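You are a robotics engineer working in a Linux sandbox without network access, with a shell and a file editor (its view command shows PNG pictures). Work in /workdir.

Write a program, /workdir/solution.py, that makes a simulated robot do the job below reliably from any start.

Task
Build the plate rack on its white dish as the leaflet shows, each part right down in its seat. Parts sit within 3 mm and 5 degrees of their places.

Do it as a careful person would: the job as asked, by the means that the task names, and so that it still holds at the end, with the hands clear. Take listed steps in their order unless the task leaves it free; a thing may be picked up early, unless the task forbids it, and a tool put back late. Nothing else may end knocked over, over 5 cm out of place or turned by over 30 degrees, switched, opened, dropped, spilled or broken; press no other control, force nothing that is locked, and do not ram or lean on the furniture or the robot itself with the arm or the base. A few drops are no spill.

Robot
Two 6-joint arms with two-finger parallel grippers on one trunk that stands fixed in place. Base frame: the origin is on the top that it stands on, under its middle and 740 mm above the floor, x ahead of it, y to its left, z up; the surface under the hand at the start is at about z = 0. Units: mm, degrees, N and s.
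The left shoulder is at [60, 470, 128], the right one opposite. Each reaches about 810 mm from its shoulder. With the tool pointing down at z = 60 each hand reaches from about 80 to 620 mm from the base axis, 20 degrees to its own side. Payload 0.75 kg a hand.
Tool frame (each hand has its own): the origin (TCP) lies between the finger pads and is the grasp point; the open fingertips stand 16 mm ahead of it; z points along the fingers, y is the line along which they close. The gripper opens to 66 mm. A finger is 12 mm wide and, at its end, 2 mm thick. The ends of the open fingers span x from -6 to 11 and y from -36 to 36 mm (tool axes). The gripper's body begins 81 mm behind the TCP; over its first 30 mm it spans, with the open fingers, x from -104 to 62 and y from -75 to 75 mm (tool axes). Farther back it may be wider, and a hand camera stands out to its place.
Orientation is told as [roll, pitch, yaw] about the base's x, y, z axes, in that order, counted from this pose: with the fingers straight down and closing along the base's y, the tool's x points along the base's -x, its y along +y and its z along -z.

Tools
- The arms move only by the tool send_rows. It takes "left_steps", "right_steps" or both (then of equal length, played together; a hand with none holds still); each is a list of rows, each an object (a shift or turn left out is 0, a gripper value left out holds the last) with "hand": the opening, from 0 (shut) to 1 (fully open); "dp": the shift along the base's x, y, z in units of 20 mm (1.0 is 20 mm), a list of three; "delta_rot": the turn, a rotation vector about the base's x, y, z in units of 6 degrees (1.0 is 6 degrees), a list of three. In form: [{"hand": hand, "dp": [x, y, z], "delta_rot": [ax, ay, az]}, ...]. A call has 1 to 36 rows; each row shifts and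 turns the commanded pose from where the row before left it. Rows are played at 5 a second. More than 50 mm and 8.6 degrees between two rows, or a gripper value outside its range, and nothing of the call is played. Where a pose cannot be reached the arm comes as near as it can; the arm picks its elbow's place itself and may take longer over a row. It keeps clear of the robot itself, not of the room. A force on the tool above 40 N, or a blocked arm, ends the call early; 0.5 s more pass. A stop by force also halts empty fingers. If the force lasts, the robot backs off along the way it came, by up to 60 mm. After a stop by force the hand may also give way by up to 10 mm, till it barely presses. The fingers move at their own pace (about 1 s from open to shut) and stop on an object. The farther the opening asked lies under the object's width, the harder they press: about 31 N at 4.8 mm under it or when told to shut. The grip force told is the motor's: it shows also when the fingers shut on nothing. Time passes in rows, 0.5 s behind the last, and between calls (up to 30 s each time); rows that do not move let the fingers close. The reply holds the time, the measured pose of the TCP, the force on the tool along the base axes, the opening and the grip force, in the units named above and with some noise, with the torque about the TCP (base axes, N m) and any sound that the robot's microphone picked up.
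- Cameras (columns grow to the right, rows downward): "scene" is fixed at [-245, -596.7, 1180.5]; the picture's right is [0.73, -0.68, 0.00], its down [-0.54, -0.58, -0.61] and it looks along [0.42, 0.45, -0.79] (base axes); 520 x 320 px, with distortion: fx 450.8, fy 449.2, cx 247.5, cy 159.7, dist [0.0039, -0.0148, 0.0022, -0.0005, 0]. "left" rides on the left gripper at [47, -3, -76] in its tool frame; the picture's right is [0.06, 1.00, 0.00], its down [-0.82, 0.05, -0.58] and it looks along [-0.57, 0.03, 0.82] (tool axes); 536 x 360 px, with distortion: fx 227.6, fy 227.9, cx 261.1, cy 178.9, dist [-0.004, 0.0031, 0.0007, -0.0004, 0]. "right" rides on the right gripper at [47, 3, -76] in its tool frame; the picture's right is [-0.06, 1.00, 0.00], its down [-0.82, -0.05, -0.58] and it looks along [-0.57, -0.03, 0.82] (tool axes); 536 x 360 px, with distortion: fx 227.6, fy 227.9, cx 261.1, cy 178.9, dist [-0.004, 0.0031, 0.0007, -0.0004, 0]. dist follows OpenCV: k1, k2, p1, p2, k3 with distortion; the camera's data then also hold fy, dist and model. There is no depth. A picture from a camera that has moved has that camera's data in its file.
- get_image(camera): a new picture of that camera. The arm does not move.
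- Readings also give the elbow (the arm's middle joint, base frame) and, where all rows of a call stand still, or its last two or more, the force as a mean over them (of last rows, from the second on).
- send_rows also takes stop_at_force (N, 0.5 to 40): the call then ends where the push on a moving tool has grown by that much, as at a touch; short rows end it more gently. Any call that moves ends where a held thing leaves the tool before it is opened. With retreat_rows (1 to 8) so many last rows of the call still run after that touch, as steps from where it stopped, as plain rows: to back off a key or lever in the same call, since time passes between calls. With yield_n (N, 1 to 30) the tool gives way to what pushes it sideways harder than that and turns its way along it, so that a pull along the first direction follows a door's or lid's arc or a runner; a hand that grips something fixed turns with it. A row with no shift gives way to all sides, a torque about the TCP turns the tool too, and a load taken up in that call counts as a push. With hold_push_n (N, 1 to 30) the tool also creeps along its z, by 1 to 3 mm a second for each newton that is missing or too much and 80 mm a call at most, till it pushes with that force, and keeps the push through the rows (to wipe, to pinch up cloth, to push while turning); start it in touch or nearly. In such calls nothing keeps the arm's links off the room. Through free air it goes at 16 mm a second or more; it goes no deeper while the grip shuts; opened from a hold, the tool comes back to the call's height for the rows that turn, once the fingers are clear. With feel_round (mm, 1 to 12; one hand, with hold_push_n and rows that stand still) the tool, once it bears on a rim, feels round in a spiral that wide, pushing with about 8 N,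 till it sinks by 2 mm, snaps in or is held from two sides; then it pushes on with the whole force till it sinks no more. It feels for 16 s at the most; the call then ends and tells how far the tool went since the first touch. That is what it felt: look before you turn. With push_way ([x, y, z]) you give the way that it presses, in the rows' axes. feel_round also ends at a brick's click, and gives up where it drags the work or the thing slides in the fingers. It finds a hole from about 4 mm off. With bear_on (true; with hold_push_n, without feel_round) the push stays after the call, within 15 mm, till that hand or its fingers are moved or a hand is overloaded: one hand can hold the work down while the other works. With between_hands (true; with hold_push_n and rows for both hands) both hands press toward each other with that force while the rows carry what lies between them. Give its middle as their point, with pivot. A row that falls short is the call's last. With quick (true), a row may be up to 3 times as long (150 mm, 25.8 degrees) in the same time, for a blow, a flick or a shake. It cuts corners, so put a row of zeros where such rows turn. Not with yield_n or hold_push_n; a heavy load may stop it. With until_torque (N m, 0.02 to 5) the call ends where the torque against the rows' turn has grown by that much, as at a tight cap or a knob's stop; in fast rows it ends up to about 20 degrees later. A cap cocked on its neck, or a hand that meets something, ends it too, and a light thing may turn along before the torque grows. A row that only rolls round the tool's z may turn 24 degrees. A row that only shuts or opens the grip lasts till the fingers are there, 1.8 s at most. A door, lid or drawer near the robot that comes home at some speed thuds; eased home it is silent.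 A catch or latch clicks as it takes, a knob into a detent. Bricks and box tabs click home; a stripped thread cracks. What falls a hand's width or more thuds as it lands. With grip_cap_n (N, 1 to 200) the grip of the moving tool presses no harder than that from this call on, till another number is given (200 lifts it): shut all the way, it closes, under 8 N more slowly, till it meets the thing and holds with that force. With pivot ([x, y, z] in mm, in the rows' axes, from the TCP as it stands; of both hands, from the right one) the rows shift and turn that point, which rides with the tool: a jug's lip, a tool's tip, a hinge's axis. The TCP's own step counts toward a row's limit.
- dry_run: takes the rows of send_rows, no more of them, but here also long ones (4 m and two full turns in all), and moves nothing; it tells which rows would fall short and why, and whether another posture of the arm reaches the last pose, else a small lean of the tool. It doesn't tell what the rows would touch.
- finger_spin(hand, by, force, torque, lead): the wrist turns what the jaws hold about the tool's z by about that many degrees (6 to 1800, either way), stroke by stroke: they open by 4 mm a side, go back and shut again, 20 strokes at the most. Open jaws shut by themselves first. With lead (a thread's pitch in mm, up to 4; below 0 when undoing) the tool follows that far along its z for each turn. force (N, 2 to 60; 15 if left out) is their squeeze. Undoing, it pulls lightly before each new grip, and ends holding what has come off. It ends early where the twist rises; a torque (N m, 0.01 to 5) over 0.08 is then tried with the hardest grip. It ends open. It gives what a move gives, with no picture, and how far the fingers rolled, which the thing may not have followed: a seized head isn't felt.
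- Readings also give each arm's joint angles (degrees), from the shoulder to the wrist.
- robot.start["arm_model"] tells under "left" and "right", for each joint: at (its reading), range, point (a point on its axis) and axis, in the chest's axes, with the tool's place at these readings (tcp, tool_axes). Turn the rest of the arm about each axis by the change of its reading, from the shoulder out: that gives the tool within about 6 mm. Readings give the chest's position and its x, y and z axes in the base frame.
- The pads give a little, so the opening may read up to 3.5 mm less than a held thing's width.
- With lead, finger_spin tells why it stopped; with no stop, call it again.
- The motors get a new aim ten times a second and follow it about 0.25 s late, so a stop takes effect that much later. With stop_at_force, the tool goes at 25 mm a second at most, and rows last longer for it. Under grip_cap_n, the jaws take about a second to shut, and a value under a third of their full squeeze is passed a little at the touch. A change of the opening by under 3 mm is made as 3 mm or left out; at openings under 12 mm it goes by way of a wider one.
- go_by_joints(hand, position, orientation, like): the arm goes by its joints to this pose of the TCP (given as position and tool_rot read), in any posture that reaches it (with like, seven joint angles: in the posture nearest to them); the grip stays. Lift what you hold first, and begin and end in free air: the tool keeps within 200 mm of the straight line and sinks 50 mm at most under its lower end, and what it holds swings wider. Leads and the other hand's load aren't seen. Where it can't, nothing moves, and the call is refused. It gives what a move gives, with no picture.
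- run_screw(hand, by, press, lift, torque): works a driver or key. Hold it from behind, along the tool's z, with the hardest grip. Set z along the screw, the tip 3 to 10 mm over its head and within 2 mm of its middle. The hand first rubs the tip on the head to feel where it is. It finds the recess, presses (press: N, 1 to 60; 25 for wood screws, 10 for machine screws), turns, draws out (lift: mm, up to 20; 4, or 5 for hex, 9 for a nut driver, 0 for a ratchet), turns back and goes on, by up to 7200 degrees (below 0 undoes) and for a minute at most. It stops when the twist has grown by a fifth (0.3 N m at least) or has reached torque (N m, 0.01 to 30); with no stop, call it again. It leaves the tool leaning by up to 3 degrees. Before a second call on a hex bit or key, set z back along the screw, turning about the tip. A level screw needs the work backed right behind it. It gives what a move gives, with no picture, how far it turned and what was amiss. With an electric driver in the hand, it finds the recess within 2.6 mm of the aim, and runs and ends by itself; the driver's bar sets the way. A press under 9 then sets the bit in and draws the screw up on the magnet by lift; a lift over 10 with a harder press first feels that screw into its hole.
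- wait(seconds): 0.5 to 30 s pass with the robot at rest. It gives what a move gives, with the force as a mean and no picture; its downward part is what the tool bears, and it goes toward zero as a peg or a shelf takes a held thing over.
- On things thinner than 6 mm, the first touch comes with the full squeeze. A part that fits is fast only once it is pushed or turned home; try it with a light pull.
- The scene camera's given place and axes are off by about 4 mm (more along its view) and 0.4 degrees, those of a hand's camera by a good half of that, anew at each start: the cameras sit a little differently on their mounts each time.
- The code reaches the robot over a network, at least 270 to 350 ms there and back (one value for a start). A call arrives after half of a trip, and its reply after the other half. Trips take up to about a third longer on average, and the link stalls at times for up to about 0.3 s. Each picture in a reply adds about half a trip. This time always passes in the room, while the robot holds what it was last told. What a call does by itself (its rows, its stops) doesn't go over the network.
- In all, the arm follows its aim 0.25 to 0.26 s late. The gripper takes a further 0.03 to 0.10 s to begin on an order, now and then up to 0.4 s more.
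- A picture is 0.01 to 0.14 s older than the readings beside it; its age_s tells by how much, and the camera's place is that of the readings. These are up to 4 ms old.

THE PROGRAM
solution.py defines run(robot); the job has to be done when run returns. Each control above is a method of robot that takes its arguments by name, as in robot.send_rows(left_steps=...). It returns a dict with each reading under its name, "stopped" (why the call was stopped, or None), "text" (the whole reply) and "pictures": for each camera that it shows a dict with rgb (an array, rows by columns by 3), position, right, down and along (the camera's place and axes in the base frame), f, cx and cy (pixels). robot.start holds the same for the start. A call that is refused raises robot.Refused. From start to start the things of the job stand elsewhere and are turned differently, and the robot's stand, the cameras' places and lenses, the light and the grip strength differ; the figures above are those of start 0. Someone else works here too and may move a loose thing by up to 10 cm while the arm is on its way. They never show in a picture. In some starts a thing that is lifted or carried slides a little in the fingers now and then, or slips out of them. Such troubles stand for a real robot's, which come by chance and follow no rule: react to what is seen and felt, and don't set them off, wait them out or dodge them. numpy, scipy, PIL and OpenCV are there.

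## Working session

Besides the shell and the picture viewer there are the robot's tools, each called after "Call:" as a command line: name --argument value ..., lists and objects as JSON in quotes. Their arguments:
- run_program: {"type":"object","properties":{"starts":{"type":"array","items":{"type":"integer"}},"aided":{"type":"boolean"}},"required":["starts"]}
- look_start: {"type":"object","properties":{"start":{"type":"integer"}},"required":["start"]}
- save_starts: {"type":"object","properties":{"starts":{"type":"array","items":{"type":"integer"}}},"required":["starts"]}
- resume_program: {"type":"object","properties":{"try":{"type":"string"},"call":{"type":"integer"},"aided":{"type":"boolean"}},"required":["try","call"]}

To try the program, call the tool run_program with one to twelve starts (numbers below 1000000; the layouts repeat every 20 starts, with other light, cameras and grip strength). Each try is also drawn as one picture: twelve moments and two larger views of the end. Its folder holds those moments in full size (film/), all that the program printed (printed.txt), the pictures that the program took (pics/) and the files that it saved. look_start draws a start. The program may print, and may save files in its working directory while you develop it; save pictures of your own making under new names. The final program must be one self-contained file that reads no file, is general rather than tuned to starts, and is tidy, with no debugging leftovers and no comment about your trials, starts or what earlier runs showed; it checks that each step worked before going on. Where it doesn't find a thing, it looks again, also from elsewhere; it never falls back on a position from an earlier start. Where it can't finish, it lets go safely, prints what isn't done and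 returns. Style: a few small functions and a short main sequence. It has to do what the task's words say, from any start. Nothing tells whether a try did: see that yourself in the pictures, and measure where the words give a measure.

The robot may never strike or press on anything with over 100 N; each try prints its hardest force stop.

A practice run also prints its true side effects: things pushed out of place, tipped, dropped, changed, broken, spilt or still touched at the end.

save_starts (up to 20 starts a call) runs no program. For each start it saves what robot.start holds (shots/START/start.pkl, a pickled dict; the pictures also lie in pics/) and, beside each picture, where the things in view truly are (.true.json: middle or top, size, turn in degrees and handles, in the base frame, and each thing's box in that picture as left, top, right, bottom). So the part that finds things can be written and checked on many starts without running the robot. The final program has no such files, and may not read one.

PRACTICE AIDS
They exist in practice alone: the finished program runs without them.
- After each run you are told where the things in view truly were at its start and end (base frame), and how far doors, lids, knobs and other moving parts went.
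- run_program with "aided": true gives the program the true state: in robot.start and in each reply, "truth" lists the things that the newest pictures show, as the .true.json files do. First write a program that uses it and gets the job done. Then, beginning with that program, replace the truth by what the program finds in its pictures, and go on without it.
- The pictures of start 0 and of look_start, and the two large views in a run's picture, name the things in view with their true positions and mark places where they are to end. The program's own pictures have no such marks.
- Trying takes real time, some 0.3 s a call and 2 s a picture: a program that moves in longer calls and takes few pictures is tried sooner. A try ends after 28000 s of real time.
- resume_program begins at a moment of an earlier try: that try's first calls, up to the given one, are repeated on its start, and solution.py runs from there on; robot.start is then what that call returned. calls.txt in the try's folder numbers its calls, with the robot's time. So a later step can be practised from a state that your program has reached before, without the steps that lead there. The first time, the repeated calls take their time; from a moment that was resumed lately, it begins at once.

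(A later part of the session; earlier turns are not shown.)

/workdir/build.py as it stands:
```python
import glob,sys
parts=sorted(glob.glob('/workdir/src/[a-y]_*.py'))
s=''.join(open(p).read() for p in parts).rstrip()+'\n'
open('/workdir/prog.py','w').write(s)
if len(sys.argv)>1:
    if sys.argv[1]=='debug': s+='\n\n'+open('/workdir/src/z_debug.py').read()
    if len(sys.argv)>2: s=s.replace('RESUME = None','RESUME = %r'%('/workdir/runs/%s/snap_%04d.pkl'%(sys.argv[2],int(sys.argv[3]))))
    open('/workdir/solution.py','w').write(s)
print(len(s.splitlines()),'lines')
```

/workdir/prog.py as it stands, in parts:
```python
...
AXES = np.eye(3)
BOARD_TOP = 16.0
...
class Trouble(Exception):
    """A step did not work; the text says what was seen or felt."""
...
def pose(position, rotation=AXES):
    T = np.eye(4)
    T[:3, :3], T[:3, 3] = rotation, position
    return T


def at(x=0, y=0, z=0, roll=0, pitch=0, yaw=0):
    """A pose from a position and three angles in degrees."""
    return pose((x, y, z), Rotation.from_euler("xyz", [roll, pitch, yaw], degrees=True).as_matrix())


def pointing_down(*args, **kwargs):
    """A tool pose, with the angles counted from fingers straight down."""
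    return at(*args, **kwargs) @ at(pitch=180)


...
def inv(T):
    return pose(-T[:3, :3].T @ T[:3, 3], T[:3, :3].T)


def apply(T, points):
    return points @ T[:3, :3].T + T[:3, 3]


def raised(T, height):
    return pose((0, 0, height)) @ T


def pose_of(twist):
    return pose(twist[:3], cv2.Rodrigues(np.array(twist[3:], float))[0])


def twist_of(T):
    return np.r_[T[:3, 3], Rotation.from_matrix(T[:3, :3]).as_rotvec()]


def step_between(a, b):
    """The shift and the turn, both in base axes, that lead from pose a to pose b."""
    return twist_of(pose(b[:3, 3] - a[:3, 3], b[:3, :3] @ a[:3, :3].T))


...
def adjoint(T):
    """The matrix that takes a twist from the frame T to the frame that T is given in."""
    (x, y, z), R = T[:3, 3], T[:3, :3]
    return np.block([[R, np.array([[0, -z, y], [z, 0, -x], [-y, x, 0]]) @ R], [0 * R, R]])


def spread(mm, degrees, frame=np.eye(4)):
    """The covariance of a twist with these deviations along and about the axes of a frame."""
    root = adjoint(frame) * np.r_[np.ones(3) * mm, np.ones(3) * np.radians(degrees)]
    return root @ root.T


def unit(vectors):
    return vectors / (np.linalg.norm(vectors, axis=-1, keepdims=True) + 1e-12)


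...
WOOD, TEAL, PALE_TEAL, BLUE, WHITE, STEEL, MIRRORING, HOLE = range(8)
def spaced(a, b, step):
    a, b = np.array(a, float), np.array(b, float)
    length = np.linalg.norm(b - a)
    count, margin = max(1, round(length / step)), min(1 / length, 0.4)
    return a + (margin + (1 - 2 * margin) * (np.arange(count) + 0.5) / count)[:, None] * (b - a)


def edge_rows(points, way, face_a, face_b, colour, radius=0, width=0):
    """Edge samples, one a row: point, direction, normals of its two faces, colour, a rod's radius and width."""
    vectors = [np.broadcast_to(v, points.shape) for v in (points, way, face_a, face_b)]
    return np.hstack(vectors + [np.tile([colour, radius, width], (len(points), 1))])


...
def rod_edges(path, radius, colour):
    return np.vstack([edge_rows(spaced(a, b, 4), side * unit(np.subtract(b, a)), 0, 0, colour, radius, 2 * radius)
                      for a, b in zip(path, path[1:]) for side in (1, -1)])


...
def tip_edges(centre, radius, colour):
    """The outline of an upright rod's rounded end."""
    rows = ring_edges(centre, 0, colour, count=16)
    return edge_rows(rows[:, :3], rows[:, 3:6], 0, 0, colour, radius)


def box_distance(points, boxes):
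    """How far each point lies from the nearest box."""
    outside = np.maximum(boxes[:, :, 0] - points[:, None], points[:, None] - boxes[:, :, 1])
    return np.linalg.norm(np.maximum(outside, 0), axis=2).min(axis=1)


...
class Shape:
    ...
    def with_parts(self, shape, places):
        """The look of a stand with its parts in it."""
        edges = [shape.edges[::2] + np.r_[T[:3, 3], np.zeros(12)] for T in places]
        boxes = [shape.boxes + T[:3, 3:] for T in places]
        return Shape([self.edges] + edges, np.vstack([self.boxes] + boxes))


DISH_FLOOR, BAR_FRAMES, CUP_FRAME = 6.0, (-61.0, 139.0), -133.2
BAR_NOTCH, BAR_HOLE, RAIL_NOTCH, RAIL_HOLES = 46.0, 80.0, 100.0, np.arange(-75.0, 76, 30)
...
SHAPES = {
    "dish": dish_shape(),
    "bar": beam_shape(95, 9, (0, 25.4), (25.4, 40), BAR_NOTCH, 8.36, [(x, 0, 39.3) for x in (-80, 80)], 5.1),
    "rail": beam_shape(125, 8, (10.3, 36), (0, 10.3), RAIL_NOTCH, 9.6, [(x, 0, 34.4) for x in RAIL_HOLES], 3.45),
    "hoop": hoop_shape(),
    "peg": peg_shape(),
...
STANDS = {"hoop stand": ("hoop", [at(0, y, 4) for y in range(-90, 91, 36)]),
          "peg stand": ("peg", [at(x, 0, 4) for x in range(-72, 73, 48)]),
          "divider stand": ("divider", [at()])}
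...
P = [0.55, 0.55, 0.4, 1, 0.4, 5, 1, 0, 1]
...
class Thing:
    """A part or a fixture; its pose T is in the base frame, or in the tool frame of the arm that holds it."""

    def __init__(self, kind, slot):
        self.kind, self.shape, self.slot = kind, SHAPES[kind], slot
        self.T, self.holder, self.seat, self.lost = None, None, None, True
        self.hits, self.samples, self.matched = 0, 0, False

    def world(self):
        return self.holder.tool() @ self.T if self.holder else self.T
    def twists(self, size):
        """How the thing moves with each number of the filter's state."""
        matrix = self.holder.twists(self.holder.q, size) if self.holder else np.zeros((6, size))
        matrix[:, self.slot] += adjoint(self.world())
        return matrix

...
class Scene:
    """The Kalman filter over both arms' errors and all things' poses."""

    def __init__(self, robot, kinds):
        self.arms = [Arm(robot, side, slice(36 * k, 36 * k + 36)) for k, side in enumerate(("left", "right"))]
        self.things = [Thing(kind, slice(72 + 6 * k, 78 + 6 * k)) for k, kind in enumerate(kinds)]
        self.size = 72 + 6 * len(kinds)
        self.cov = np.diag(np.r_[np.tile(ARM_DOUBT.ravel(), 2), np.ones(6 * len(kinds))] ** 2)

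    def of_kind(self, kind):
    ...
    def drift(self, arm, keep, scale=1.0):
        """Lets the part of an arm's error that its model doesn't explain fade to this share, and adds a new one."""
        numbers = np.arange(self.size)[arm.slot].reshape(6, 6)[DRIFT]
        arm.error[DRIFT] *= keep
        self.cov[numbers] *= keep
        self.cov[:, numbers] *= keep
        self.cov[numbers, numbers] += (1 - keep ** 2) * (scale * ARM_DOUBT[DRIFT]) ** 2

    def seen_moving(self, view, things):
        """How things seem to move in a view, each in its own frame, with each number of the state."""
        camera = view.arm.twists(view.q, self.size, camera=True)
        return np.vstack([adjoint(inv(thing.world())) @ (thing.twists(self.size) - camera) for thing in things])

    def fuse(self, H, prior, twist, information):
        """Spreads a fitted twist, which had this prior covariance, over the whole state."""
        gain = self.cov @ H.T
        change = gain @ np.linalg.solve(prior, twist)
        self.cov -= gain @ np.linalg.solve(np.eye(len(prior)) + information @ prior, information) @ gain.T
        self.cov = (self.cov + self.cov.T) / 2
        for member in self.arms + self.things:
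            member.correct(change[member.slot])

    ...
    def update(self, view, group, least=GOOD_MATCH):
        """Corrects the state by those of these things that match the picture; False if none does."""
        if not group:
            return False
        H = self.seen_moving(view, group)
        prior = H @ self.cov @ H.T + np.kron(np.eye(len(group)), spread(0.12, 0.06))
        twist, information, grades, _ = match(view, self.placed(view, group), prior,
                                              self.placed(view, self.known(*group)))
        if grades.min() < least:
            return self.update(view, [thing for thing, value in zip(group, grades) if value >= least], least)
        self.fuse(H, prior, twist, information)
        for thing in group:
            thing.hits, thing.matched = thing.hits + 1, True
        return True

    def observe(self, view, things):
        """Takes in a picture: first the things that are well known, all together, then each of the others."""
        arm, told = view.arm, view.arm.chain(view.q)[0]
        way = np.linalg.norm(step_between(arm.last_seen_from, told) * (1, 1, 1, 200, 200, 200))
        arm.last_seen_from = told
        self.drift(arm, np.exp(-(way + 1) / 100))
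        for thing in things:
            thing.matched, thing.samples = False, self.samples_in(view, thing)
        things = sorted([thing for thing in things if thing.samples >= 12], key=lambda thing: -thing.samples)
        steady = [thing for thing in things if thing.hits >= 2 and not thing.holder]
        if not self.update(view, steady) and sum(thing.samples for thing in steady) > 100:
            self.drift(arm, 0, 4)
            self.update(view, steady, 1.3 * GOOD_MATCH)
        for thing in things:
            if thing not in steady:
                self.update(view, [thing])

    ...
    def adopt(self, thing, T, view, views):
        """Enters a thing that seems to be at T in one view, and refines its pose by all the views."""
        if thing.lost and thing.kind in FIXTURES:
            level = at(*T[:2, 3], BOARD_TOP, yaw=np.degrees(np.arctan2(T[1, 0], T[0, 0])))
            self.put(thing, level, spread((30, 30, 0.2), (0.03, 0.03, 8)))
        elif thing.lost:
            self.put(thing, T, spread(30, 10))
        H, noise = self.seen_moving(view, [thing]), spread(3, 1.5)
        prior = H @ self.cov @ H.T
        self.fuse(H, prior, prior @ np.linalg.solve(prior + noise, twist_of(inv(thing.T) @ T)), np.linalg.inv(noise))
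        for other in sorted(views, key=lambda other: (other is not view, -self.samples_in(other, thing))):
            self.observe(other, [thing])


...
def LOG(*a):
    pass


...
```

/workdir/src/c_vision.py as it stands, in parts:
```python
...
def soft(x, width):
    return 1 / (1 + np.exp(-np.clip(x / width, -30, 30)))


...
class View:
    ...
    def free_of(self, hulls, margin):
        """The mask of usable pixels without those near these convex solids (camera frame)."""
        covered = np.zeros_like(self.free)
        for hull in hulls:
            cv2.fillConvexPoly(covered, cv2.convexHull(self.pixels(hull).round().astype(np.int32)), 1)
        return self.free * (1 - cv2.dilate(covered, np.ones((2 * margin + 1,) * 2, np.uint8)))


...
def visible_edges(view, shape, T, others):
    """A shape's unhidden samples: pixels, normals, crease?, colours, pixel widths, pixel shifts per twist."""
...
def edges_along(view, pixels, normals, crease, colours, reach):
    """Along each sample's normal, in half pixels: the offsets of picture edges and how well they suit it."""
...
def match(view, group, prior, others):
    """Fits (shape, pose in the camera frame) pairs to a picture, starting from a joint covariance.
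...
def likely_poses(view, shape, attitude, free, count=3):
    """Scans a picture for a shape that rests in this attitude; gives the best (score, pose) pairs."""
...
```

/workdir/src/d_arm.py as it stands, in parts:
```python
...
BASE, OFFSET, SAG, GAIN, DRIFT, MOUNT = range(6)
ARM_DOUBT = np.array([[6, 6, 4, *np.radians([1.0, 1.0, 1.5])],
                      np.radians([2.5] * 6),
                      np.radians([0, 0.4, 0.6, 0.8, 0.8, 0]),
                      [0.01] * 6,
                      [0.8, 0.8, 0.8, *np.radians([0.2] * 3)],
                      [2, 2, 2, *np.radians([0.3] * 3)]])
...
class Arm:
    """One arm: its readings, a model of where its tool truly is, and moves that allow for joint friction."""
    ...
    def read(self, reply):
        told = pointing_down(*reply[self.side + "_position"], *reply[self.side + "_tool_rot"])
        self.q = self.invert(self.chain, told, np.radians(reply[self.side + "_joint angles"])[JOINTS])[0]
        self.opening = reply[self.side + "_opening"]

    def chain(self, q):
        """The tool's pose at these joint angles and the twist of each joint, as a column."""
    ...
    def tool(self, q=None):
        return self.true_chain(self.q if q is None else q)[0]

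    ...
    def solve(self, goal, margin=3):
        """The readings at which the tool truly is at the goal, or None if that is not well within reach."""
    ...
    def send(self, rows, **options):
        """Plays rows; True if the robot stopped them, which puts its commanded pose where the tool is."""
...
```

```bash
cd /workdir && export OMP_NUM_THREADS=1; python - <<'E'
from sub import sub
# --- shapes and vision: one steel class, only the hoop's top is matched by both its sides
sub('b','WOOD, TEAL, PALE_TEAL, BLUE, WHITE, STEEL, MIRRORING, HOLE = range(8)','WOOD, TEAL, PALE_TEAL, BLUE, WHITE, STEEL, HOLE = range(7)')
sub('b','''def rod_edges(path, radius, colour):
    return np.vstack([edge_rows(spaced(a, b, 4), side * unit(np.subtract(b, a)), 0, 0, colour, radius, 2 * radius)''','''def rod_edges(path, radius, colour, width=0):
    """The two sides of a rod; with a width, each side only counts where the other one is seen too."""
    return np.vstack([edge_rows(spaced(a, b, 4), side * unit(np.subtract(b, a)), 0, 0, colour, radius, width)''')
sub('b','+ bend, 2.9, STEEL)]','+ bend, 2.9, STEEL, 5.8)]')
sub('b','2.9, MIRRORING), tip_edges((x, 0, 3), 2.9, MIRRORING)]','2.9, STEEL), tip_edges((x, 0, 3), 2.9, STEEL)]')
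sub('b','''

def finger_hulls(''','''LIES = {"bar": [(0, 0), (90, 0), (180, 0), (0, 90)], "rail": [(0, 0), (90, 0), (180, 0), (0, 90)],
        "cup": [(0, 0), (90, 0), (180, 0), (0, 90)], "peg": [(0, 0), (90, 0)], "hoop": [(90, 0)], "divider": [(90, 0)]}


def resting(kind, roll=0, pitch=0):
    """The pose of a thing that rests on z = 0 with its middle over the origin, turned as one of its LIES tells."""
    size, turn = SHAPES[kind].size, at(roll=roll, pitch=pitch)
    return raised(turn @ at(z=-size[2] / 2), abs(turn[2, :3]) @ size / 2)


def finger_hulls(''')
sub('c','''    steel = neutral * soft(green - 0.25, 0.04)
    return np.array([wood, teal, pale_teal, frame, white, P[0] + (1-P[0]) * steel, P[1] + (1-P[1]) * steel, wood], np.float32)''','''    steel = 0.62 + 0.38 * neutral * soft(green - 0.25, 0.04)
    return np.array([wood, teal, pale_teal, frame, white, steel, wood], np.float32)''')
sub('c','\nP = [0.55, 0.55, 0.4, 1, 0.4, 5, 1, 0, 1]','')
sub('c','inner * (1 - np.where(colours >= STEEL, P[2], 0.4)[:, None] * outer))','inner * (1 - 0.4 * outer))')
sub('c','np.ones((1, P[5]))','np.ones((1, 5))')
sub('c','fl = np.where(colours[rod] == MIRRORING, P[6], P[3])[:, None]; suits[rod] *= fl + (1-fl) * np.minimum(other / P[4], 1)','suits[rod] *= 0.35 + 0.85 * np.minimum(other / 0.3, 1)')
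sub('c','edges[:, 12] >= STEEL','edges[:, 12] == STEEL')
sub('c','np.mgrid[100:620:5, -520:520:5, 0:1]','np.mgrid[60:660:5, -580:580:5, 0:1]')
sub('c','''def edges_along(view, pixels, normals, crease, colours, reach):
    """Along''','''def single_edges(view, pixels, normals, crease, colours, reach):
    """Along''')
sub('c','edges_along','single_edges',3)
sub('c','''"""Like single_edges, but a rod's side suits much less where its other side isn't seen as well."""''','''"""Like single_edges, but a sample with a width suits much less where no edge faces it that far off."""''')
# --- arm
sub('d','''    def solve(self, goal, margin=3):
        """The readings at which the tool truly is at the goal, or None if that is not well within reach."""
        x, y, _ = apply(goal, -200 * AXES[2]) - self.hinges[1]
        waist = -np.arctan2(y, x)
        seed = np.array([waist, 0.2, 1.3, 0, 1.5, 0])
        seed[5] = np.arctan2(*(inv(goal) @ self.chain(seed)[0])[1::-1, 0])
        q, there''','''    def solve(self, goal, margin=3, seed=None):
        """The readings at which the tool truly is at the goal, or None if that is not well within reach."""
        if seed is None:
            x, y, _ = apply(goal, -200 * AXES[2]) - self.hinges[1]
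            seed = np.array([-np.arctan2(y, x), 0.2, 1.3, 0, 1.5, 0])
            seed[5] = np.arctan2(*(inv(goal) @ self.chain(seed)[0])[1::-1, 0])
        q, there''')
sub('d','''"""Plays rows; True if the robot stopped them, which puts its commanded pose where the tool is."""''','''"""Plays rows; tells why the robot stopped them, if it did, which puts its command where the tool is."""''')
sub('d','''                return True
        return False
''','''                return reply["stopped"]
        return None
''')
sub('d','''        if self.send(rows):
            raise Trouble(f"the {self.side} arm was stopped on its way")''','''        stopped = self.send(rows)
        if stopped:
            raise Trouble(f"the {self.side} arm was stopped: {stopped}")''')
E
cat > src/e_scene.py <<'E'
# ---------------------------------------------------------------- what is known of the scene

GOOD_MATCH = 0.2
FIXTURES = ["dish", *STANDS]


class Thing:
    """A part or a fixture; its pose T is in the base frame, or in the tool frame of the arm that holds it."""

    def __init__(self, kind, slot):
        self.kind, self.shape, self.slot = kind, SHAPES[kind], slot
        self.T, self.holder, self.seat, self.lost = at(300), None, None, True
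        self.hits, self.samples, self.matched = 0, 0, False

    def world(self):
        return self.holder.tool() @ self.T if self.holder else self.T

    def twists(self, size):
        """How the thing moves with each number of the filter's state."""
        matrix = self.holder.twists(self.holder.q, size) if self.holder else np.zeros((6, size))
        matrix[:, self.slot] += adjoint(self.world())
        return matrix

    def doubt(self, amount):
        """The covariance of a slip between the fingers, a lean in the seat or a shift on the table, of about 1 mm."""
        if self.holder:
            turns = np.array([0.7 if self.kind == "hoop" else 0.2, 1.5, 0.2])
            return spread(amount * np.array([1, 0.1, 1]), amount * turns, inv(self.T) @ PADS)
        if self.seat:
            return spread(amount / 4, amount * np.array([0.8, 0.4, 0.2]))
        middle = pose(self.shape.size * (0, 0, 0.5), self.T[:3, :3].T)
        return spread(amount * np.array([1, 1, 0.3]), amount * np.array([0.3, 0.3, 1]), middle)

    def overlaps(self, shape, T):
        return (box_distance(apply(inv(self.world()) @ T, shape.edges[:, :3]), self.shape.boxes) < 2).mean() > 0.3

    def correct(self, change):
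        if not self.lost:
            self.T = self.T @ pose_of(change)


class Scene:
    """The Kalman filter over both arms' errors and all things' poses."""

    def __init__(self, robot, kinds):
        self.arms = [Arm(robot, side, slice(36 * k, 36 * k + 36)) for k, side in enumerate(("left", "right"))]
        self.things = [Thing(kind, slice(72 + 6 * k, 78 + 6 * k)) for k, kind in enumerate(kinds)]
        self.dish, self.size = self.things[0], 72 + 6 * len(kinds)
        self.cov = np.diag(np.r_[np.tile(ARM_DOUBT.ravel(), 2), np.ones(6 * len(kinds))] ** 2)
        self.rack, self.stands = rack_seats(self.dish), []

    def known(self, *but):
        return [thing for thing in self.things if not thing.lost and thing not in but]

    def free_seats(self, kind):
        return [seat for seat in self.stands + self.rack if seat.kind == kind and seat.ready() and not seat.part]

    def put(self, thing, T, doubt, moves_with=None, holder=None):
        """Gives a thing a new pose, whose error is that of another thing plus a doubt."""
        link = adjoint(inv(T)) @ moves_with.twists(self.size) if moves_with else np.zeros((6, self.size))
        rows = link @ self.cov
        self.cov[thing.slot], self.cov[:, thing.slot] = rows, rows.T
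        self.cov[thing.slot, thing.slot] = rows @ link.T + doubt
        thing.T, thing.holder, thing.lost, thing.hits = T, holder, False, 0

    def put_in(self, part, seat):
        """Takes a part to be in this seat, with all the play that it has there."""
        lean = (2, 1, 0.4) if part.kind in SLENDER else 0.3
        self.put(part, seat.place(), spread((0.7, 0.6, 0.8), lean), seat.bearers()[0])
        seat.part, part.seat = part, seat

    def loosen(self, thing, amount):
        self.cov[thing.slot, thing.slot] += thing.doubt(amount)
        thing.hits = 0

    def drift(self, arm, keep, scale=1.0):
        """Lets the part of an arm's error that its model doesn't explain fade to this share, and adds a new one."""
        numbers = np.arange(self.size)[arm.slot].reshape(6, 6)[DRIFT]
        arm.error[DRIFT] *= keep
        self.cov[numbers] *= keep
        self.cov[:, numbers] *= keep
        self.cov[numbers, numbers] += (1 - keep ** 2) * (scale * ARM_DOUBT[DRIFT]) ** 2

    def seen_moving(self, view, things):
        """How things seem to move in a view, each in its own frame, with each number of the state."""
        camera = view.arm.twists(view.q, self.size, camera=True)
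        return np.vstack([adjoint(inv(thing.world())) @ (thing.twists(self.size) - camera) for thing in things])

    def fuse(self, H, prior, twist, information):
        """Spreads a fitted twist, which had this prior covariance, over the whole state."""
        gain = self.cov @ H.T
        change = gain @ np.linalg.solve(prior, twist)
        self.cov -= gain @ np.linalg.solve(np.eye(len(prior)) + information @ prior, information) @ gain.T
        self.cov = (self.cov + self.cov.T) / 2
        for member in self.arms + self.things:
            member.correct(change[member.slot])

    def placed(self, view, things):
        into_camera = inv(view.camera())
        return [(thing.shape, into_camera @ thing.world()) for thing in things]

    def samples_in(self, view, thing):
        return len(visible_edges(view, *self.placed(view, [thing])[0], self.placed(view, self.known(thing)))[0])

    def update(self, view, group, least=GOOD_MATCH):
        """Corrects the state by those of these things that match the picture; False if none does."""
        if not group:
            return False
        H = self.seen_moving(view, group)
        prior = H @ self.cov @ H.T + np.kron(np.eye(len(group)), spread(0.12, 0.06))
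        twist, information, grades, _ = match(view, self.placed(view, group), prior,
                                              self.placed(view, self.known(*group)))
        if grades.min() < least:
            return self.update(view, [thing for thing, value in zip(group, grades) if value >= least], least)
        self.fuse(H, prior, twist, information)
        for thing in group:
            thing.hits, thing.matched = thing.hits + 1, True
        return True

    def observe(self, view, things):
        """Takes in a picture: first the things that are well known, all together, then each of the others."""
        arm, told = view.arm, view.arm.chain(view.q)[0]
        way = np.linalg.norm(step_between(arm.last_seen_from, told) * (1, 1, 1, 200, 200, 200))
        arm.last_seen_from = told
        self.drift(arm, np.exp(-(way + 1) / 100))
        for thing in things:
            thing.matched, thing.samples = False, self.samples_in(view, thing)
        things = sorted([thing for thing in things if thing.samples >= 12], key=lambda thing: -thing.samples)
        steady = [thing for thing in things if thing.hits >= 2 and not thing.holder]
        if not self.update(view, steady) and sum(thing.samples for thing in steady) > 100:
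            self.drift(arm, 0, 4)
            self.update(view, steady, 1.3 * GOOD_MATCH)
        for thing in things:
            if thing not in steady:
                self.update(view, [thing])

    def tried(self, view, thing, T, doubt, shape=None):
        """Fits a thing to a picture from a guess, and changes nothing; gives the evidence for it and its pose."""
        twist, _, grades, counts = match(view, [(shape or thing.shape, inv(view.camera()) @ T)], doubt,
                                         self.placed(view, self.known(thing)))
        return (grades[0] - GOOD_MATCH) * counts[0], T @ pose_of(twist)

    def follow_slip(self, view, part):
        """Tries out ways for a held part to have slid down and turned, and enters one that fits clearly better."""
        pads, now = part.holder.tool() @ PADS, part.world()
        down = unit(pads[2, :3] * (-1, 0, -1))
        guesses = [pads @ at(*depth * down, pitch=turn) @ inv(pads) @ now
                   for depth, turn in product((0, 9, 18), (-12, 0, 12))]
        merit, T = max((self.tried(view, part, T, part.doubt(3)) for T in guesses), key=first)
        if merit > 1.25 * max(self.tried(view, part, now, part.doubt(1))[0], 0) + 3:
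            self.put(part, inv(part.holder.tool()) @ T, part.doubt(1.5), holder=part.holder)

    def guesses(self, view, thing, shape, attitudes):
        """Where a picture seems to show a thing, apart from the known ones: score, pose and view."""
        hulls = [apply(T, np.array(list(product(*box)))) for other, T in self.placed(view, self.known(thing))
                 for box in other.boxes]
        free = view.free_of([hull for hull in hulls if hull[:, 2].min() > 20], 2)
        return [(*guess, view) for attitude in attitudes for guess in likely_poses(view, shape, attitude, free)]

    def detect(self, thing, views, attitudes, places=()):
        """Searches pictures for a thing at these places and wherever it may rest, and enters it if it is found."""
        shape = STOCKED.get(thing.kind, thing.shape)
        guesses = [guess for view in views for guess in self.guesses(view, thing, shape, attitudes)]
        guesses = sorted(guesses, key=first, reverse=True)[:10] + [(0, *guess) for guess in product(places, views)]
        best = (np.clip(len(shape.edges) / 15, 12, 25), None, None)
        for _, T, view in guesses:
            merit, T = self.tried(view, thing, T, spread(4, (4, 4, 3), pose((0, 0, 0), T[:3, :3].T)), shape)
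            if merit > 0 and not any(other.overlaps(shape, T) for other in self.known(thing)):
                merit += sum(self.tried(other, thing, T, spread(4, 1.5), shape)[0] for other in views if other is not view)
                LOG('  guess', thing.kind, round(_, 2), round(merit), T)
                best = max(best, (merit, T, view), key=first)
        if best[2]:
            self.adopt(thing, *best[1:], views)
        return best[2] is not None

    def adopt(self, thing, T, view, views):
        """Enters a thing that seems to be at T in one view, and refines its pose by all the views."""
        if thing.kind not in FIXTURES:
            self.put(thing, T, spread(30, 10))
        elif thing.lost:
            level = at(*T[:2, 3], BOARD_TOP, yaw=np.degrees(np.arctan2(T[1, 0], T[0, 0])))
            self.put(thing, level, spread((30, 30, 0.2), (0.03, 0.03, 8)))
        H, noise = self.seen_moving(view, [thing]), spread(3, 1.5)
        prior = H @ self.cov @ H.T
        self.fuse(H, prior, prior @ np.linalg.solve(prior + noise, twist_of(inv(thing.T) @ T)), np.linalg.inv(noise))
        for other in sorted(views, key=lambda other: (other is not view, -self.samples_in(other, thing))):
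            self.observe(other, [thing])


E
cat > src/d2_seats.py <<'E'
# ---------------------------------------------------------------- seats and grips

SLENDER = ("hoop", "peg", "divider")
WEIGHTS = dict(bar=0.08, rail=0.09, hoop=0.06, peg=0.01, cup=0.08, divider=0.02)
FEET = {kind: np.array([(-x, 0, 0), (x, 0, 0)], float)
        for kind, x in dict(bar=95, rail=100, hoop=46, peg=0, cup=65, divider=24.5).items()}


def turns_of(kind):
    """The turns that leave a part as it was."""
    flips = [at()] + [at(z=SHAPES[kind].size[2], roll=180)] * (kind in ("peg", "divider"))
    return [flip @ at(yaw=yaw) for flip in flips for yaw in range(0, 360, 45 if kind == "peg" else 180)]


class Seat:
    """Where a part can be set: its x axis runs between two points of what bears it, and it sinks in so deep."""

    def __init__(self, kind, depth, *ends, offset=np.eye(4)):
        self.kind, self.depth, self.ends, self.offset = kind, depth, ends, offset
        self.part, self.setbacks = None, 0

    @classmethod
    def on(cls, fixture, kind, depth, offset):
        return cls(kind, depth, (fixture, (-1, 0, 0)), (fixture, (1, 0, 0)), offset=offset)

    def bearers(self):
        return [bearer.part if isinstance(bearer, Seat) else bearer for bearer, _ in self.ends]

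    def ready(self):
        return None not in self.bearers()

    def place(self):
        a, b = (apply(bearer.T, np.array(point)) for bearer, (_, point) in zip(self.bearers(), self.ends))
        return at(*(a + b) / 2, yaw=np.degrees(np.arctan2(*(b - a)[1::-1]))) @ self.offset

    def miss(self, part):
        """How far a part's feet and middle are beside and above their places in this seat, at the most."""
        points = np.vstack([FEET[self.kind], part.shape.size * (0, 0, 0.5)])
        offsets = [apply(part.world() @ turn, points) - apply(self.place(), points) for turn in turns_of(self.kind)]
        offset = min(offsets, key=np.linalg.norm)
        return np.linalg.norm(offset[:, :2], axis=1).max(), offset[:, 2].max()

    def flaw(self):
        """What is wrong with the way that the part was seen to sit here, or None."""
        beside, above = self.miss(self.part)
        LOG('  flaw?', self.kind, round(beside, 1), round(above, 1), self.part.hits)
        if not self.part.hits:
            return f"the {self.kind} is not seen in its seat"
        if beside > min(3.0, 2.2 + 0.3 * self.setbacks) or above > 3:
            return f"the {self.kind} is {beside:.1f} mm beside and {above:.1f} mm above its seat"
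        return None


def unseat(part):
    if part.seat:
        part.seat.part, part.seat = None, None


def rack_seats(dish):
    """All seats in the leaflet's order; like parts go from the far side of the arm that sets them."""
    bars = [Seat.on(dish, "bar", 8, at(0, y, DISH_FLOOR)) for y in BAR_FRAMES]
    rails = [Seat("rail", 24, *[(bar, (x, 0, 16)) for bar in bars]) for x in (-BAR_NOTCH, BAR_NOTCH)]
    hoops = [Seat("hoop", 20.5, *[(rail, (x, 0, 15.5)) for rail in rails]) for x in RAIL_HOLES]
    pegs = [Seat("peg", 20, *[(bar, (x + side, 0, 20)) for side in (-1, 1)])
            for bar in bars[::-1] for x in (BAR_HOLE, -BAR_HOLE)]
    cup = Seat.on(dish, "cup", 8, at(0, CUP_FRAME, DISH_FLOOR))
    divider = Seat("divider", 81.5, (cup, (0, -25, 3.5)), (cup, (0, 25, 3.5)))
    return bars + rails + hoops + pegs + [cup, divider]


Grip = namedtuple("Grip", "tool width")


def upright_grips(width, height, shifts, leans):
    return [Grip(pointing_down(x, 0, height, pitch=lean), width) for x in shifts for lean in leans]


def lying_grips(kind, lie, width, spots, leans):
    """Grips for a fallen part that lean toward +x of its resting place, so that the hand can stand it up."""
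    return [Grip(inv(lie @ resting(kind, 90)) @ at(*spot, pitch=lean) @ pointing_down(yaw=yaw), width)
            for spot in spots for lean in leans for yaw in (180, 0)]


def turning_grips(kind, height):
    """Grips for a block on its side or upside down, which the hand can then stand on its end."""
    _, width, tall = SHAPES[kind].size
    upside_down = [Grip(inv(resting(kind, 180)) @ pointing_down(z=tall - 11, pitch=lean), width) for lean in (-30, 30)]
    return upside_down + [grip for yaw in (0, 180) for grip in lying_grips(kind, at(yaw=yaw), tall, height, [30])]


TOP_AHEAD = at(yaw=90)
GRIPS = {
    "bar": upright_grips(18, 29, (0, -20, 20), (-10, -20, -30)) + upright_grips(18, 29, [0], [30])
    + turning_grips("bar", [(0, 0, 22.5)]),
    "rail": upright_grips(16, 24, (0, -25), (-20, -30, -40)) + upright_grips(16, 24, [0], [30])
    + turning_grips("rail", [(0, 0, 22.5)]),
    "hoop": [Grip(pointing_down(0, 0, 96, roll=roll) @ at(z=-9), 5.8) for roll in (-25, 25)]
    + lying_grips("hoop", TOP_AHEAD, 5.8, [(32, -46, 14), (32, 46, 14)], (35, 45)),
    "peg": upright_grips(10, 82, [0], (-10, 0, -20)) + lying_grips("peg", TOP_AHEAD, 10, [(32, 0, 14)], (35, 45)),
    "cup": upright_grips(56, 64, [0], (0, -15, 15, -35, 35)) + turning_grips("cup", [])
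    + lying_grips("cup", TOP_AHEAD, 2.75, [(39, -63.6, 32), (39, 63.6, 32)], [45]),
    "divider": upright_grips(4, 84, [0], (0, -15)) + lying_grips("divider", TOP_AHEAD, 49, [(35, 0, 14)], (35, 45)),
}


E
mv src/d2_seats.py src/da_seats.py
python - <<'E'
from sub import sub
sub('a','from itertools import product\n','from collections import namedtuple\nfrom itertools import islice, product\n')
sub('a','''# ---------------------------------------------------------------- poses
''','''def first(entry):
    return entry[0]


# ---------------------------------------------------------------- poses
''')
sub('b','''STANDS = {"hoop stand": ("hoop", [at(0, y, 4) for y in range(-90, 91, 36)]),
          "peg stand": ("peg", [at(x, 0, 4) for x in range(-72, 73, 48)]),
          "divider stand": ("divider", [at()])}
''','''STANDS = {"hoop stand": ("hoop", 27, [at(0, y, 4) for y in range(-90, 91, 36)]),
          "peg stand": ("peg", 27, [at(x, 0, 4) for x in range(-72, 73, 48)]),
          "divider stand": ("divider", 20, [at()])}
STOCKED = {stand: SHAPES[stand].with_parts(SHAPES[kind], places) for stand, (kind, _, places) in STANDS.items()}
''')
sub('d','FULL_OPENING = 66.0\n','FULL_OPENING = 66.0\nPADS = at(z=10)\n')
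E
sed -i "s#src/\[a-y\]_\*.py#src/[a-y]*_*.py#" build.py; ls src; cat > sub.py <<'E'
def sub(f,a,b,n=1):
    f=f if '/' in f else [p for p in __import__('glob').glob('/workdir/src/'+f+'_*.py')][0]
    s=open(f).read(); assert s.count(a)>=1,(f,a); assert n!=1 or s.count(a)==1,('many',f,a); open(f,'w').write(s.replace(a,b))
E
python -c "print(sorted(['d_arm.py','da_seats.py','e_scene.py']))"
```

```text
a_geometry.py
b_shapes.py
c_vision.py
d_arm.py
da_seats.py
e_scene.py
f_moves.py
g_skills.py
z_debug.py
['d_arm.py', 'da_seats.py', 'e_scene.py']
```

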